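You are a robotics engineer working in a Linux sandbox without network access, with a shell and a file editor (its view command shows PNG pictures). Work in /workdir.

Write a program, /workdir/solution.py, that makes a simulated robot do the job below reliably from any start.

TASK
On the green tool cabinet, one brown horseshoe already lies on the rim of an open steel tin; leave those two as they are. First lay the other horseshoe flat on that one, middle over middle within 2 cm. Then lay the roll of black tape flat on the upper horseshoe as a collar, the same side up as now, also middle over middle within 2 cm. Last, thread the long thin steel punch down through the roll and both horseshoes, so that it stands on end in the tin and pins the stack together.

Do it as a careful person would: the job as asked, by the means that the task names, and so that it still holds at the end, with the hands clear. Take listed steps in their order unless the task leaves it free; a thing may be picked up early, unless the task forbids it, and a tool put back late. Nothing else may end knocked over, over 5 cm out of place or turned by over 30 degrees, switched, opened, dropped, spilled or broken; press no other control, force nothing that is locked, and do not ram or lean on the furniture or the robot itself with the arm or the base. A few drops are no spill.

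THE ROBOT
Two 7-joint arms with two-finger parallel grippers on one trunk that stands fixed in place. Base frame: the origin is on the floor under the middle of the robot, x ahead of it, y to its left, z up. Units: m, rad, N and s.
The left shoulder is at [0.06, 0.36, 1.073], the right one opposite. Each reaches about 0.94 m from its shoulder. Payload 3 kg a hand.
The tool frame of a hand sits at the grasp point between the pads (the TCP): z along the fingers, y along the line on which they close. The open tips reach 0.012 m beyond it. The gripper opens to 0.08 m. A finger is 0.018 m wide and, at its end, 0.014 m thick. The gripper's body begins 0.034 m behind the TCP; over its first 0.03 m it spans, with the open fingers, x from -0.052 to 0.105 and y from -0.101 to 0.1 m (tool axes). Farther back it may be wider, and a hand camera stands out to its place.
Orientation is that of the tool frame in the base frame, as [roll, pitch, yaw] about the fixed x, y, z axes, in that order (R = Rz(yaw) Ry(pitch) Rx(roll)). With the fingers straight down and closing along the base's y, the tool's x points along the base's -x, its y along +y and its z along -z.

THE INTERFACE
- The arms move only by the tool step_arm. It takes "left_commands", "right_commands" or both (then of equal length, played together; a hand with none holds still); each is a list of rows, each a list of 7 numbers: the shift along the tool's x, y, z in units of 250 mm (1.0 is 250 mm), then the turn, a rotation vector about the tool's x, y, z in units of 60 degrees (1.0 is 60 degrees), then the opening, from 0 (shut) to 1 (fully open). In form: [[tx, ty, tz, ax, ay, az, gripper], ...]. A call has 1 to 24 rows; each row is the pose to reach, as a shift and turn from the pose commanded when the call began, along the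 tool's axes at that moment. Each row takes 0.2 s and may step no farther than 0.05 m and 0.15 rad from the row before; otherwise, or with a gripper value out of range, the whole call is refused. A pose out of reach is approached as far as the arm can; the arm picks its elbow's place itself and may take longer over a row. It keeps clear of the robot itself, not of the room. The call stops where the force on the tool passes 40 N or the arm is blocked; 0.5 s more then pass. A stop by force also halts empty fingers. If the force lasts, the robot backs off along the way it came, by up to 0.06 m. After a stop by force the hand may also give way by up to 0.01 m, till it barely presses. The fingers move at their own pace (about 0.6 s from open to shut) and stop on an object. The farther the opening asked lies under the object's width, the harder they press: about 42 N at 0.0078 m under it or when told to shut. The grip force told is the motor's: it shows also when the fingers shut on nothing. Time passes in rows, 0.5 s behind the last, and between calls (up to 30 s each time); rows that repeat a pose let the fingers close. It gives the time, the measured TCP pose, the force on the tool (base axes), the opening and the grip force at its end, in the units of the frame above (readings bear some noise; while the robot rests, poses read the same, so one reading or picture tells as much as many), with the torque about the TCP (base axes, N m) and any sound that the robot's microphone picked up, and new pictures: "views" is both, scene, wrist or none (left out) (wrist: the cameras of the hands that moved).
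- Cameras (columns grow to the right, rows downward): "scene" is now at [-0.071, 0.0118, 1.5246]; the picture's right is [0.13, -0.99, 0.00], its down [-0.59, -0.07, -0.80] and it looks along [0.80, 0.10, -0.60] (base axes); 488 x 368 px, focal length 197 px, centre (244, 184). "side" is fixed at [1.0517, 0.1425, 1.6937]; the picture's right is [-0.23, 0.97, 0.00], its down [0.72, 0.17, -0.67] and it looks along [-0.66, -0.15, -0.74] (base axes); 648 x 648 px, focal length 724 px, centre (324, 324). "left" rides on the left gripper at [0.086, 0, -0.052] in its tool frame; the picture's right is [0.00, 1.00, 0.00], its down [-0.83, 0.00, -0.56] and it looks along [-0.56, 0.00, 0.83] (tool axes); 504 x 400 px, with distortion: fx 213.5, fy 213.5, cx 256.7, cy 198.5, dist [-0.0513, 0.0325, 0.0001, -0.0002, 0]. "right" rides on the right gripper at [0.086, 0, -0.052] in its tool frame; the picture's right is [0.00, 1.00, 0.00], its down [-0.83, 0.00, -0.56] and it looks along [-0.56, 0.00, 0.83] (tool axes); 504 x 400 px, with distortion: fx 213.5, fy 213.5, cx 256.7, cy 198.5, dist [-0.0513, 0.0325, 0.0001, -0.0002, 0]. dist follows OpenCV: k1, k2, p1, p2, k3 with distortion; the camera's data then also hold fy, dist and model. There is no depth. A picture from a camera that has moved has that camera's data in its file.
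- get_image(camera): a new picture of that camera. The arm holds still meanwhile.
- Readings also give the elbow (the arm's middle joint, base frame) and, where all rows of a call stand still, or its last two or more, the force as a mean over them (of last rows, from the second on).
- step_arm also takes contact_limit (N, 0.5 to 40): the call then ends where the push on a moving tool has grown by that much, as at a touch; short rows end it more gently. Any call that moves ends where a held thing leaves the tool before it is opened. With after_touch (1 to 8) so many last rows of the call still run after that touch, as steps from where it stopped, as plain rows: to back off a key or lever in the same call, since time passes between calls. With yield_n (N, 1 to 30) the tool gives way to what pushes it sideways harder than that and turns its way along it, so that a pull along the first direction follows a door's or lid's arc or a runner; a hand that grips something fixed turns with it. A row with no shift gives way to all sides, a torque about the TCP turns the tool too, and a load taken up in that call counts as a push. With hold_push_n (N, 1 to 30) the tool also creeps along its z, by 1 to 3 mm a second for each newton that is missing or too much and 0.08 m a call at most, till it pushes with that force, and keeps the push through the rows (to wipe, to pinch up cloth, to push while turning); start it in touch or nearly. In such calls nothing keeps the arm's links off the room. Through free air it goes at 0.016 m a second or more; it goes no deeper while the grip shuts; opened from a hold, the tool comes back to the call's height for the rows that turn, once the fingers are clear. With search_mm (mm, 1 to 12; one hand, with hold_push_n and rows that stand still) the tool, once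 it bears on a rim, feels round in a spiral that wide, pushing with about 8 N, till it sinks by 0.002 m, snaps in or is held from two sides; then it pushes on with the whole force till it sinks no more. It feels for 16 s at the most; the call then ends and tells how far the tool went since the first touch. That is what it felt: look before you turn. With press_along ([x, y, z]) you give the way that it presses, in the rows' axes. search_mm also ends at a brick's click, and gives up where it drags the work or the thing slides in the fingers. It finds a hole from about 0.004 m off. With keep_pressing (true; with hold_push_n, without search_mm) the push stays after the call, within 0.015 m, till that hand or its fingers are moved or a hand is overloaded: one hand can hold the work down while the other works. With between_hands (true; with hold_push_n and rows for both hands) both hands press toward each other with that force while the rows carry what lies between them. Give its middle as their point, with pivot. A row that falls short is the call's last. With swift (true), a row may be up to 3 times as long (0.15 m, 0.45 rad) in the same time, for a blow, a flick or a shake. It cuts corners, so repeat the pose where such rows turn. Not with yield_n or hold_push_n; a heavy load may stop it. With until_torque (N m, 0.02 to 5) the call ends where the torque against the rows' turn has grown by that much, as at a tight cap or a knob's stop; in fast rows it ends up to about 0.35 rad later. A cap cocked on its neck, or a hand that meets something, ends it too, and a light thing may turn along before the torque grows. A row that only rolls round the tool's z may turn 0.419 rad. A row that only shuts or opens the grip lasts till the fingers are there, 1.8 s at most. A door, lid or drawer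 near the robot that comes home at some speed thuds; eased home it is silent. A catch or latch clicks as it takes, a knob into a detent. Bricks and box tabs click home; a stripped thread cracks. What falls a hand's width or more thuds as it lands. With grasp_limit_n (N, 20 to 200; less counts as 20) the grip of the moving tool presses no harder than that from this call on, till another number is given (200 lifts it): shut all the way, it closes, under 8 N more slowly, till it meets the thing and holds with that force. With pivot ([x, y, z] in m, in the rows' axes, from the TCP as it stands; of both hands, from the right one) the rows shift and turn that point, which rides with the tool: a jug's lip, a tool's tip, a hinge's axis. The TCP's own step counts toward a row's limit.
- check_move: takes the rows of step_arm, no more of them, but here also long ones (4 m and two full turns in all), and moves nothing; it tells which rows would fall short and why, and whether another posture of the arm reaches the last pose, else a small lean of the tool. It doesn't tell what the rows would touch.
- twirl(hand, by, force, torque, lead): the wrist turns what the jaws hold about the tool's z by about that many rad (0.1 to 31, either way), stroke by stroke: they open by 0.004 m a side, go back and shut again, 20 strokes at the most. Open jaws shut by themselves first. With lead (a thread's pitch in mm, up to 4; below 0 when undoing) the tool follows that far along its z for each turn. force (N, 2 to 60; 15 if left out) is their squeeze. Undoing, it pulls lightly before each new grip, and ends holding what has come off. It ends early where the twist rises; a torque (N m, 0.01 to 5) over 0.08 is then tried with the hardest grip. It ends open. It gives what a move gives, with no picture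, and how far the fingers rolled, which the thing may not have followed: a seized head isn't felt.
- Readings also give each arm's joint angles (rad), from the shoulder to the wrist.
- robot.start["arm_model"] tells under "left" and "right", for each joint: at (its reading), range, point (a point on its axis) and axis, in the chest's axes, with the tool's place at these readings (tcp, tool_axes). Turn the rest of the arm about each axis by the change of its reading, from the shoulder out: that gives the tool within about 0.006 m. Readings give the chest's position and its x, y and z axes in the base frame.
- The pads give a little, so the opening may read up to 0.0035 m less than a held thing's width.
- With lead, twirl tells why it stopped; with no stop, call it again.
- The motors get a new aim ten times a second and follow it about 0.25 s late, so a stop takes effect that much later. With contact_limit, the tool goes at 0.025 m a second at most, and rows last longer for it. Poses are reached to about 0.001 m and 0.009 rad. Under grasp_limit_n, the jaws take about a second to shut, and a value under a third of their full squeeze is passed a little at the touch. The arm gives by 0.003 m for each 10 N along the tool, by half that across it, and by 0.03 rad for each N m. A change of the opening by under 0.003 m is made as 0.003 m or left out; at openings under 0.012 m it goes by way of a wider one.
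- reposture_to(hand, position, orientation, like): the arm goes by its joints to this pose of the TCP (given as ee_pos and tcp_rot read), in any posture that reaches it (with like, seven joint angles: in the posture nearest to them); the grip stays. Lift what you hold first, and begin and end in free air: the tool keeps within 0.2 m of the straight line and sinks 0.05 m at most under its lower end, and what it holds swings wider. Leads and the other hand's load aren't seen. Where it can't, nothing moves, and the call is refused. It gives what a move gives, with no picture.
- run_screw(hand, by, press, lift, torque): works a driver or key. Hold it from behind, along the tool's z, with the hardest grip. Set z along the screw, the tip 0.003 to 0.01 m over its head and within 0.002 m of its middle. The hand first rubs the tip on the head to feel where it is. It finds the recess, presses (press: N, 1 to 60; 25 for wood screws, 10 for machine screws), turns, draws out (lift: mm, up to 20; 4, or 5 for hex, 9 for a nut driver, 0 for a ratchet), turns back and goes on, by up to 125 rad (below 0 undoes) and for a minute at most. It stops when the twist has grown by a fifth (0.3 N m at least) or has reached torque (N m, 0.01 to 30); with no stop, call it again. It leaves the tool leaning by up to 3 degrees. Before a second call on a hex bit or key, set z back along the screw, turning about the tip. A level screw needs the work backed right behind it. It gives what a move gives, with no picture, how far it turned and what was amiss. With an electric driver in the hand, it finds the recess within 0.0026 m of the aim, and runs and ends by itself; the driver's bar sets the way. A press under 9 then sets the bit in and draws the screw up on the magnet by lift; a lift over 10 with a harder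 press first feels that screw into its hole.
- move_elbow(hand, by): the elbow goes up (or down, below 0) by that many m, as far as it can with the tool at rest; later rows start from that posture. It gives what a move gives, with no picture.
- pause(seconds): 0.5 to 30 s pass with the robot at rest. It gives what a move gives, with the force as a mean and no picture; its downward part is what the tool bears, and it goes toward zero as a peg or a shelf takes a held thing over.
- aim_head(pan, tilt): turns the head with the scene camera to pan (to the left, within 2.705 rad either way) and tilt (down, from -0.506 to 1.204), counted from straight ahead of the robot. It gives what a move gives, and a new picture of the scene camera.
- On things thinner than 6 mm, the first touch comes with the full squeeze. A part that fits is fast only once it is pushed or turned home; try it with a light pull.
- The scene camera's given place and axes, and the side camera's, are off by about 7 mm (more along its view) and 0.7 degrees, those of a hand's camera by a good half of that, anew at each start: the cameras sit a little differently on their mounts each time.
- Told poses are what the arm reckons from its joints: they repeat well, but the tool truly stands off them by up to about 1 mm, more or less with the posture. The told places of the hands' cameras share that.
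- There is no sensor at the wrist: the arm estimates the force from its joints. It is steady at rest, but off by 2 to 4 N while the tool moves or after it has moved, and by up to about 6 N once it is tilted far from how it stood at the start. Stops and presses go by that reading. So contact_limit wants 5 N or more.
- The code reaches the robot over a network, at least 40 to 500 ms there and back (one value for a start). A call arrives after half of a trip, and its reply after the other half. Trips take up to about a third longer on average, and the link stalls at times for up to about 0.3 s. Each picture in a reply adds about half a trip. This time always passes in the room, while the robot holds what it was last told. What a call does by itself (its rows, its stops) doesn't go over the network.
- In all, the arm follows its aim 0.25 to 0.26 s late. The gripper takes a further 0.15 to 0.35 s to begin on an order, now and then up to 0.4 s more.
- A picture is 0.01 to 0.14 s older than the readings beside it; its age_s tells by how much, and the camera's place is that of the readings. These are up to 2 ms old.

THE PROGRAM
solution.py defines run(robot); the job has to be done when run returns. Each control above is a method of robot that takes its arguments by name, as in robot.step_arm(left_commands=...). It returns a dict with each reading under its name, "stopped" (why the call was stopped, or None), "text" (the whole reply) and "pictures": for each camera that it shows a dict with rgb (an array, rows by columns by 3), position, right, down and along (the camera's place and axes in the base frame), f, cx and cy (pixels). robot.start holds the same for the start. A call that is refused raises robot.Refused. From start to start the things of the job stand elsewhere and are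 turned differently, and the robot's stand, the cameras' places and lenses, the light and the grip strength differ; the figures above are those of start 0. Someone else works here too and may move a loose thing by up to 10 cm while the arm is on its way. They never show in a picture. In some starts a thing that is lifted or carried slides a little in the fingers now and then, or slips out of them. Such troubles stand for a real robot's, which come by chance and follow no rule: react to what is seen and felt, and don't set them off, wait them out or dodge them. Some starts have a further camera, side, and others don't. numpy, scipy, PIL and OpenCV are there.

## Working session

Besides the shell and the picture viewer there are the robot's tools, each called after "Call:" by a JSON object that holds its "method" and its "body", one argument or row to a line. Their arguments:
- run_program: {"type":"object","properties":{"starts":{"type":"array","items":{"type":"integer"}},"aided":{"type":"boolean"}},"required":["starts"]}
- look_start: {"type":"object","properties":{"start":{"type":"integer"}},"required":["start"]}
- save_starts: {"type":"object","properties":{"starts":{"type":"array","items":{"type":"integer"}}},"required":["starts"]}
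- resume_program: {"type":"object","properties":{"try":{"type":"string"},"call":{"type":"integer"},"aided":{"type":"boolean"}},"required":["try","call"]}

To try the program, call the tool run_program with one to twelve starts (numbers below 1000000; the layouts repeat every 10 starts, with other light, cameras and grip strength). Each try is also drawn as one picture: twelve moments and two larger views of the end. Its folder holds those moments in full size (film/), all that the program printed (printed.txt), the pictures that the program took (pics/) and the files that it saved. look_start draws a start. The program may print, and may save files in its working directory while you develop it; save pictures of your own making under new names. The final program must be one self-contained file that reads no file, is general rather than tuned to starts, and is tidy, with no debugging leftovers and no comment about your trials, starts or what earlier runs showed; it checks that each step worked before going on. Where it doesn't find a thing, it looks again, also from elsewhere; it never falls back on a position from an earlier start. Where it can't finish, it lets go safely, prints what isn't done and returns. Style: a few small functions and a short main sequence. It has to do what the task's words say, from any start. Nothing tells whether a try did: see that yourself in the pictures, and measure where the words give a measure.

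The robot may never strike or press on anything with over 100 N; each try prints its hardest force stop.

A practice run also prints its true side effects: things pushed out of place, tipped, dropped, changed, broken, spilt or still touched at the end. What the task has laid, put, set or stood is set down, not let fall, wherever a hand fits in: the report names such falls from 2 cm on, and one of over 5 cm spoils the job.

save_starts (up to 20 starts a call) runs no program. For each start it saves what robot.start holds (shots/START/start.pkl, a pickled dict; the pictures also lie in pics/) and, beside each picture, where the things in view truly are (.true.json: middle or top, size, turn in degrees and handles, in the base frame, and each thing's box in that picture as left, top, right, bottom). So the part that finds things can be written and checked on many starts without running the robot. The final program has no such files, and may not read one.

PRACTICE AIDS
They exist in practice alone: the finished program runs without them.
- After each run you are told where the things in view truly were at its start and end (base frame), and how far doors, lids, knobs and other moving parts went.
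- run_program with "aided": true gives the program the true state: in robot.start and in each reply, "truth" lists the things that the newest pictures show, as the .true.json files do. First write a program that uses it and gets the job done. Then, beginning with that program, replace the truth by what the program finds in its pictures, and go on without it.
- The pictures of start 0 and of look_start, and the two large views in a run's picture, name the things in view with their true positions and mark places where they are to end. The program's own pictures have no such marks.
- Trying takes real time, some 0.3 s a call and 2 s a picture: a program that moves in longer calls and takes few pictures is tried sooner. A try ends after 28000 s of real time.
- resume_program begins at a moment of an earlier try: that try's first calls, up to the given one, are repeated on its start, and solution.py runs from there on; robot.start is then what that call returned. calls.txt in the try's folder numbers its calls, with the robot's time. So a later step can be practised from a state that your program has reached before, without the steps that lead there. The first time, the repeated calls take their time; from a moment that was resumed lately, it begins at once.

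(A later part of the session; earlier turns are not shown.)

View /workdir/pics/z1.png

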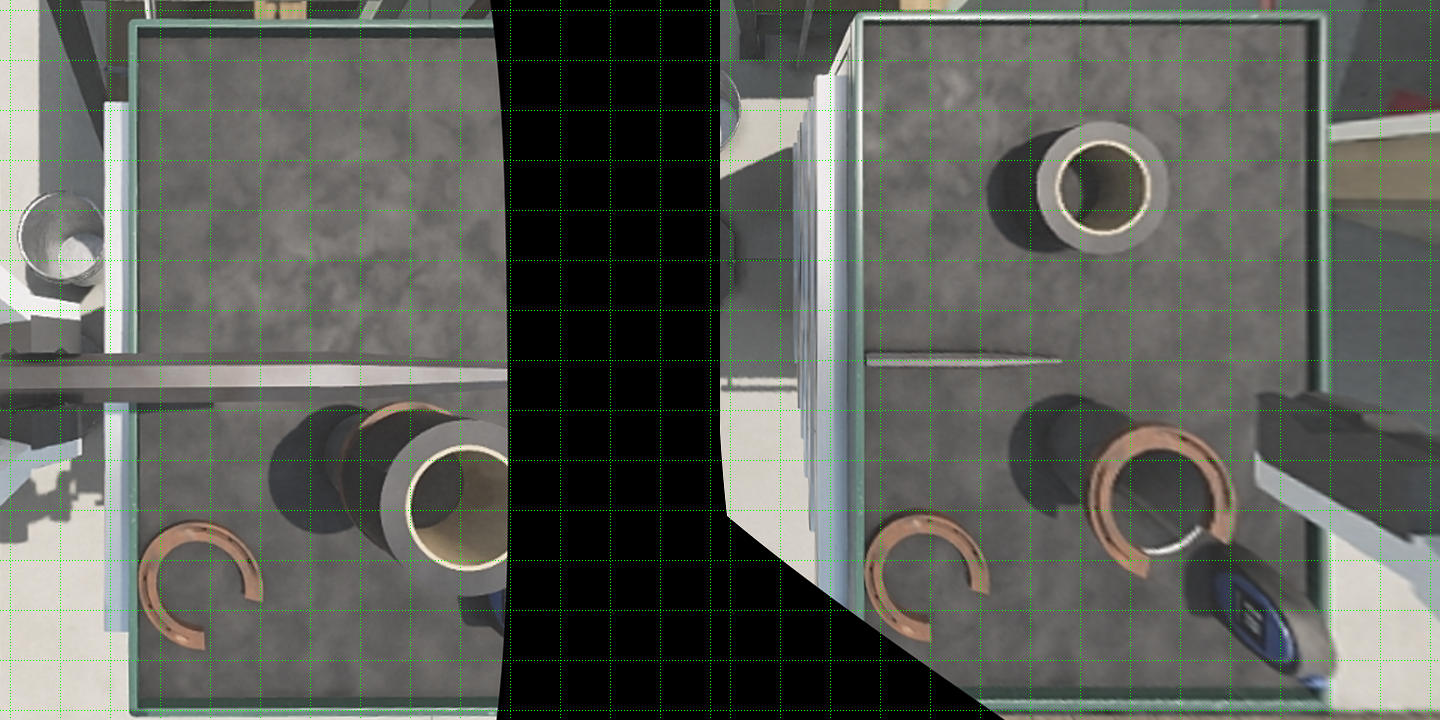

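```bash
cd /workdir; cat > solution.py <<'E'
import numpy as np
from scipy.spatial.transform import Rotation

UP = np.array([0.0, 0.0, 1.0])
inv, norm, rad = np.linalg.inv, np.linalg.norm, np.radians
SHOULDER={'left':np.array([.06,.36,1.073]),'right':np.array([.06,-.36,1.073])}
SIGN={'left':1,'right':-1}

def pose(position=(0, 0, 0), roll=0.0, pitch=0.0, yaw=0.0):
    frame = np.eye(4)
    frame[:3, :3] = Rotation.from_euler("xyz", [roll, pitch, yaw]).as_matrix()
    frame[:3, 3] = position
    return frame
def carry(frame, points): return np.asarray(points) @ frame[:3, :3].T + frame[:3, 3]
def shifted(frame, by):
    f=frame.copy(); f[:3,3]+=by; return f
def at_height(frame,z): return shifted(frame,UP*(z-frame[2,3]))
def wrap(a): return (a+np.pi)%(2*np.pi)-np.pi
def unit(v): return v/norm(v)
def heading(v): return np.arctan2(v[1],v[0])
def level(a): return np.array([np.cos(a),np.sin(a),0.])

class Arm:
    def __init__(s,robot,side):
        s.robot,s.side=robot,side; s.reply=robot.start; s.opening=.08; s.shoulder=SHOULDER[side]; s.sign=SIGN[side]
    @property
    def tool(s): return pose(s.reply[s.side+'_ee_pos'],*s.reply[s.side+'_tcp_rot'])
    @property
    def width(s): return s.reply[s.side+'_width']
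    def coords(s,tool):
        r,p,y=Rotation.from_matrix(tool[:3,:3]).as_euler('xyz')
        mid=np.pi+heading(tool[:3,3]-s.shoulder)-s.sign*np.pi/4
        return np.r_[tool[:3,3],r%(2*np.pi),p,mid+wrap(y-mid)]
    def path(s,a,b,step,turn):
        a,b=s.coords(a),s.coords(b)
        n=int(max(norm(b[:3]-a[:3])/step,np.abs(b[3:]-a[3:]).sum()/turn))+1
        return [pose(c[:3],*c[3:]) for c in np.linspace(a,b,n+1)[1:]]
    def rows(s,poses):
        rel=[inv(s.tool)@p for p in poses]
        return [[*(r[:3,3]/.25).tolist(),*(Rotation.from_matrix(r[:3,:3]).as_rotvec()/rad(60)).tolist(),s.opening/.08] for r in rel]
    def strain(s,tool):
        z=tool[:3,2]; back=s.shoulder-tool[:3,3]+.207*z
        side=unit(back-z*(z@back))
        twist=s.sign*np.arctan2(side@tool[:3,1],side@tool[:3,0])
        return max((norm(back-.088*side)-.62)/.095,(abs(wrap(twist+np.pi/4))-2.0)/.75,0)
    def can(s,*goals):
        poses=[];a=s.tool
        for g in goals: poses+=s.path(a,g,9,1.6); a=g
        t=s.robot.check_move(**{s.side+'_commands':s.rows(poses)})['text']
        print('   check',t[:200])
        return 'would fall short' not in t
    def move(s,goal,step=.03,turn=.12,tag='',**kw):
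        poses=s.path(s.tool,goal,step,turn)
        for i in range(0,len(poses),20):
            s.reply=s.robot.step_arm(**{s.side+'_commands':s.rows(poses[i:i+20])},**kw)
            if s.reply['stopped']: break
        s.log(tag); return not s.reply['stopped']
    def grip(s,w):
        s.opening=w; s.reply=s.robot.step_arm(**{s.side+'_commands':s.rows([s.tool]*2)}); s.log('grip')
    def look(s,tag=''):
        r=s.robot.get_image(camera=s.side); s.log('LOOK '+tag,r); TRUTH[:]=r.get('truth',[]); return r['pictures'][s.side]
    def log(s,tag,r=None):
        t=s.reply;h=s.side
        print(h[0],tag,t['clock'],t[h+'_ee_pos'],t[h+'_tcp_rot'],'F',t[h+'_wrist_force'],'w',t[h+'_width'],'q',t[h+'_joint angles'],(t['stopped'] or '')[:150])
        extra=[l for l in t['text'].split('\n') if not l.startswith(('left','right','clock','chest','head','stopped'))]
        if extra and r is None: print('      EXTRA',extra)
        for x in (r or t).get('truth',[]):
            if 'size' not in x: continue
            key=x['name']
            if key=='horseshoe':
                key+=str(int(norm(np.array(x['centre'])-BASE)<.006))
            v=np.r_[x['centre'],x['yaw']/1000,x['tilt']/1000]
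            if key not in LAST or np.abs(LAST[key]-v).max()>.0015:
                print('        T',key,x['centre'],x['yaw'],x['tilt'],'inhand',carry(inv(s.tool),x['centre']).round(4) if s.opening==0 else ''); LAST[key]=v
    def park(s):
        s.opening=.08 if s.tool[2,3]>1.12 else s.opening
        s.move(pose([.47,s.sign*.27,1.27],np.pi,0,np.pi),tag='park')
    def view(s,target,dist,az,slope,roll,aim=0):
        a=level(heading(target-s.shoulder)+az)*np.sin(slope)-UP*np.cos(slope)
        right=unit(np.cross(UP,a)); cam=np.eye(4); cam[:3,:3]=np.c_[right,np.cross(a,right),a]; cam[:3,3]=target-dist*a
        return cam@pose(yaw=roll)@pose(roll=aim)@inv(MOUNT)
MOUNT=np.eye(4); MOUNT[:3,:3]=np.c_[[0,1,0],[-.8263,0,-.5632],[-.5632,0,.8263]]; MOUNT[:3,3]=[.086,0,-.052]
TRUTH=[];LAST={};BASE=np.zeros(3)

def outline(opening):
    grid=lambda xs,ys,z:[[x,y,z] for x in xs for y in ys]
    pts=grid([-.032,0,.032],np.linspace(-.102,.102,9),-.034)+grid(np.linspace(-.052,.105,7),[-.025,.025],-.034)
    e=opening/2
    return np.array(pts+grid([-.009,.009],[-e-.014,-e,e,e+.014],.012)+grid([-.009,.009],[-e-.026,e+.026],-.015))
def clearance(tool,opening,W,posts):
    P=carry(tool,outline(opening)); lo,hi=W['lo'],W['hi']
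    inside=np.minimum(P[:,:2]-lo,hi-P[:,:2]).min(1)
    d=[np.maximum(np.abs(inside+.005)-.005,P[:,2]-W['z']-.01)]
    for c,r in posts: d.append(np.maximum(norm(P[:,:2]-c[:2],axis=1)-r,P[:,2]-c[2]))
    return np.min(d)

def get(name): return sorted([t for t in TRUTH if t['name']==name],key=lambda t:t['centre'][2])
def shoe_frame(t): return pose(np.array(t['centre'])+.004*UP,yaw=rad(t['yaw']+90))@pose([-.0065,0,0])
def see(kind,robot):
    if kind=='shoe':
        c=[t for t in get('horseshoe') if norm(np.array(t['centre'])-BASE)>.006]
        return shoe_frame(c[0]) if c else None
    if kind=='roll':
        c=get('duct tape'); return pose(np.array(c[0]['centre'])+.024*UP) if c else None
    c=get('hot punch'); return pose(c[0]['centre'],yaw=rad(c[0]['yaw']+90)) if c else None

def ring_grips(kind,ring):
    for a in rad(np.arange(-120,121,10) if kind=='shoe' else np.arange(0,360,10)):
        if kind=='shoe':
            p=np.array([.0533*np.cos(a),.0498*np.sin(a),.0055]); n=np.arctan2(np.sin(a)/.0498,np.cos(a)/.0533)
        else: p=.0478*level(a)-.016*UP; n=a
        for f in (1,-1): yield ring@pose(p,np.pi,0,n+f*np.pi/2),(abs(a)/4 if kind=='shoe' else 0)
def best_place(arm,kind,held,goal):
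    opts=[]
    for a in rad(np.arange(-180,180,10)):
        t=goal@pose(yaw=a)@inv(held)
        opts.append((4*arm.strain(shifted(t,.04*UP))**2+((a/2)**2 if kind=='shoe' else 0),t))
    return min(opts,key=lambda o:o[0])
def plan_ring(arms,kind,ring,goal,W,posts):
    out=[]
    for g,c in ring_grips(kind,ring):
        room=clearance(g,.044,W,posts)
        if room<.001: continue
        for arm in arms:
            s=arm.strain(shifted(g,.06*UP))
            if s>1: continue
            pc,t=best_place(arm,kind,inv(g)@ring,goal)
            out.append((c+4*s*s+pc+max(0,.015-room)*100+abs(arm.coords(g)[5]-arm.coords(t)[5])*.1+norm(g[:3,3]-arm.shoulder)*2,arm,g,t,room))
    return sorted(out,key=lambda o:o[0])

def survey(arms):
    T=[]
    for a in arms:
        a.park()
    for a in arms:
        a.look('survey'); T+=TRUTH
    TRUTH[:]=T
def do_ring(arms,kind,goal,W,posts):
    survey(arms); ring=see(kind,None)
    if ring is None: return False
    if kind=='shoe' and get('duct tape'): posts=posts+[(see('roll',None)[:3,3],.058)]
    cost,arm,g,t,room=plan_ring(arms,kind,ring,goal,W,posts)[0]
    other=[a for a in arms if a is not arm][0]
    print('PLAN',kind,arm.side,round(cost,2),'room',round(room,3),'strain',arm.strain(g),arm.strain(shifted(t,.04*UP)))
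    arm.can(at_height(g,1.09),g,at_height(g,1.09),at_height(t,1.09),t)
    arm.move(at_height(g,1.10),tag='hover'); arm.look('hover '+kind)
    r2=see(kind,None)
    if r2 is None or norm(r2[:3,3]-ring[:3,3])>.004: print('MOVED hover'); return False
    arm.opening=.044
    arm.move(at_height(g,ring[2,3]+.03),tag='low'); arm.look('low '+kind)
    r2=see(kind,None)
    if r2 is None or norm(r2[:3,3]-ring[:3,3])>.004: print('MOVED low'); arm.move(at_height(g,1.10)); return False
    arm.move(shifted(g,.002*UP),step=.005,contact_limit=8,tag='down'); arm.move(g,step=.001,contact_limit=6,tag='down')
    arm.grip(0); arm.look('gripped '+kind)
    held=inv(arm.tool)@ring
    lift=t[2,3]+.025
    ok=arm.width>.01 and arm.move(at_height(g,lift),step=.015,tag='lift')
    if ok:
        arm.look('lifted '+kind); other.look('base')
        ok=arm.move(at_height(t,lift),step=.02,tag='carry')
    if ok:
        arm.look('over '+kind); other.look('over')
        ok=arm.move(shifted(t,.005*UP),step=.004,contact_limit=7,tag='lower') 
        arm.look('near '+kind)
        arm.move(shifted(t,-.005*UP),step=.001,contact_limit=5,tag='touch')
    ok=arm.width>.01
    arm.grip(.04)
    arm.move(at_height(arm.tool,max(arm.tool[2,3],t[2,3]+.045)),step=.015,tag='up'); arm.look('after '+kind)
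    return ok

def do_punch(arms,top,W,posts):
    survey(arms); P=see('punch',None)
    if P is None: return False
    arm,other=arms
    g=P@pose([-.065,0,.0085],np.pi,-rad(35),0)
    print('PLAN punch room',clearance(g,.04,W,posts))
    arm.move(at_height(shifted(g,.03*P[:3,0]),1.13),tag='hover'); arm.look('hover punch')
    r2=see('punch',None)
    if r2 is None or norm(r2[:3,3]-P[:3,3])>.004: print('MOVED hover'); return False
    arm.opening=.04
    arm.move(shifted(g,.035*UP),tag='low'); arm.look('low punch')
    r2=see('punch',None)
    if r2 is None or norm(r2[:3,3]-P[:3,3])>.004: print('MOVED low'); arm.move(at_height(g,1.13)); return False
    arm.move(shifted(g,.002*UP),step=.005,contact_limit=8,tag='down'); arm.move(g,step=.001,contact_limit=6,tag='down')
    arm.grip(0); arm.look('gripped punch')
    held=inv(arm.tool)@P@pose([.095,0,0])
    az=heading(top-arm.shoulder)-arm.sign*rad(35)
    side=level(az+np.pi/2)*arm.sign
    tip=pose(np.r_[top[:2],W['z']+.004]+.008*side,yaw=az)@pose(roll=-arm.sign*rad(4))@pose(pitch=np.pi/2)@pose(roll=np.pi)
    t=tip@inv(held)
    print('tool at insertion',Rotation.from_matrix(t[:3,:3]).as_euler('xyz'),t[:3,2])
    hi=shifted(t,.145*UP)
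    lift=shifted(g,.02*UP-.02*P[:3,0])
    ok=arm.width>.01 and arm.move(lift,step=.01,tag='lift') and arm.move(at_height(lift,1.17),step=.02,tag='lift')
    if ok:
        arm.look('lifted punch'); other.look('base')
        stage=shifted(hi,-.12*level(heading(top-arm.shoulder)))
        arm.can(stage,hi,t)
        ok=arm.move(stage,step=.02,turn=.1,tag='turn')
    if ok:
        other.move(other.view(top+.06*UP,.33,0,rad(55),0),tag='observer')
        other.look('stage punch'); arm.look('stage punch')
        ok=arm.move(hi,step=.02,tag='over')
    if ok:
        other.look('over punch')
        arm.move(shifted(t,.05*UP),step=.005,contact_limit=8,tag='insert'); other.look('in punch'); arm.look('in punch')
        arm.move(shifted(t,.005*UP),step=.005,contact_limit=8,tag='insert')
        arm.move(shifted(t,-.015*UP),step=.001,contact_limit=5,tag='touch')
    ok=arm.width>.01
    if ok:
        ws=np.arange(.016,.062,.003); arm.opening=ws[-1]
        arm.reply=arm.robot.step_arm(**{arm.side+'_commands':[[0,0,0,0,0,0,w/.08] for w in ws]}); arm.log('ease')
        arm.move(shifted(arm.tool@pose([0,0,-.06]),.02*UP),step=.015,tag='away'); other.look('after punch'); arm.look('after punch')
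    else:
        arm.grip(.08); arm.move(at_height(arm.tool,max(1.2,arm.tool[2,3])))
    return ok

def run(robot):
    arms=[Arm(robot,s) for s in ('left','right')]
    TRUTH[:]=robot.start['truth']
    BASE[:]=get('horseshoe')[-1]['centre']; base=shoe_frame(get('horseshoe')[-1])
    c=np.array(get('hot punch')[0]['centre'][:2])+[.125,0]
    W=dict(lo=c-[.222,.332],hi=c+[.222,.332],z=.96)
    posts=[(base[:3,3],.064),(np.r_[c+[.139,-.22],1.028],.04)]
    for a in arms:
        for v in [(.30,0,45,0,0),(.2,0,40,60,0),(.2,0,40,-60,0),(.18,20,55,0,-20)]:
            t=a.view(base[:3,3],v[0],*rad(v[1:])); print('view strain',a.strain(t),t[2,3])
            a.move(t,step=.04,turn=.14,tag='calib'); a.look('calib')
        a.park()
    for i in range(3):
        if do_ring(arms,'shoe',shifted(base,.008*UP),W,posts): break
    for i in range(3):
        if do_ring(arms,'roll',shifted(base,.056*UP),W,posts): break
    posts[0]=(base[:3,3]+.056*UP,.064)
    for i in range(3):
        if do_punch(arms,base[:3,3]+.056*UP,W,posts): break
    survey(arms)
E
python3 - <<'E'
import sys; sys.path.insert(0,'/workdir')
import solution as S, numpy as np
from solution import *
class R: start={}
a=Arm(R,'left')
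print(a.strain(pose([.6105,.257,.99],np.pi,0,-1.756)), a.strain(pose([.54,.08,1.15],np.pi,0,0)),a.strain(pose([.54,.08,1.15],np.pi,0,-.8)),a.strain(pose([.54,.08,1.15],np.pi,0,np.pi)))
t=a.view(np.array([.7,0,1.028]),.25,0,rad(34.3),0); print(a.coords(t))
P=pose([.555,.08,.968]); g=P@pose([-.065,0,.0085],np.pi,-rad(35),0); held=inv(g)@P@pose([.095,0,0])
az=-1.
tip=pose([.7,0,.964],yaw=az)@pose(roll=-rad(4))@pose(pitch=np.pi/2)@pose(roll=np.pi); t=tip@inv(held); print(a.coords(t),t[:3,2],level(az),-tip[:3,0],level(az+np.pi/2))
E
```

```text
0.474606491719553 0 0.8374933890213138 0
[6.52185247e-01 2.68957983e-02 1.18255663e+00 3.14159265e+00
 3.83021311e-04 2.62920319e+00]
[0.70479912 0.01318284 1.12361025 3.26290766 0.95646078 2.2408876 ] [ 0.40892192 -0.71091053 -0.57217923] [ 0.54030231 -0.84147098  0.        ] [0.05869805 0.03768958 0.99756405] [0.84147098 0.54030231 0.        ]
```

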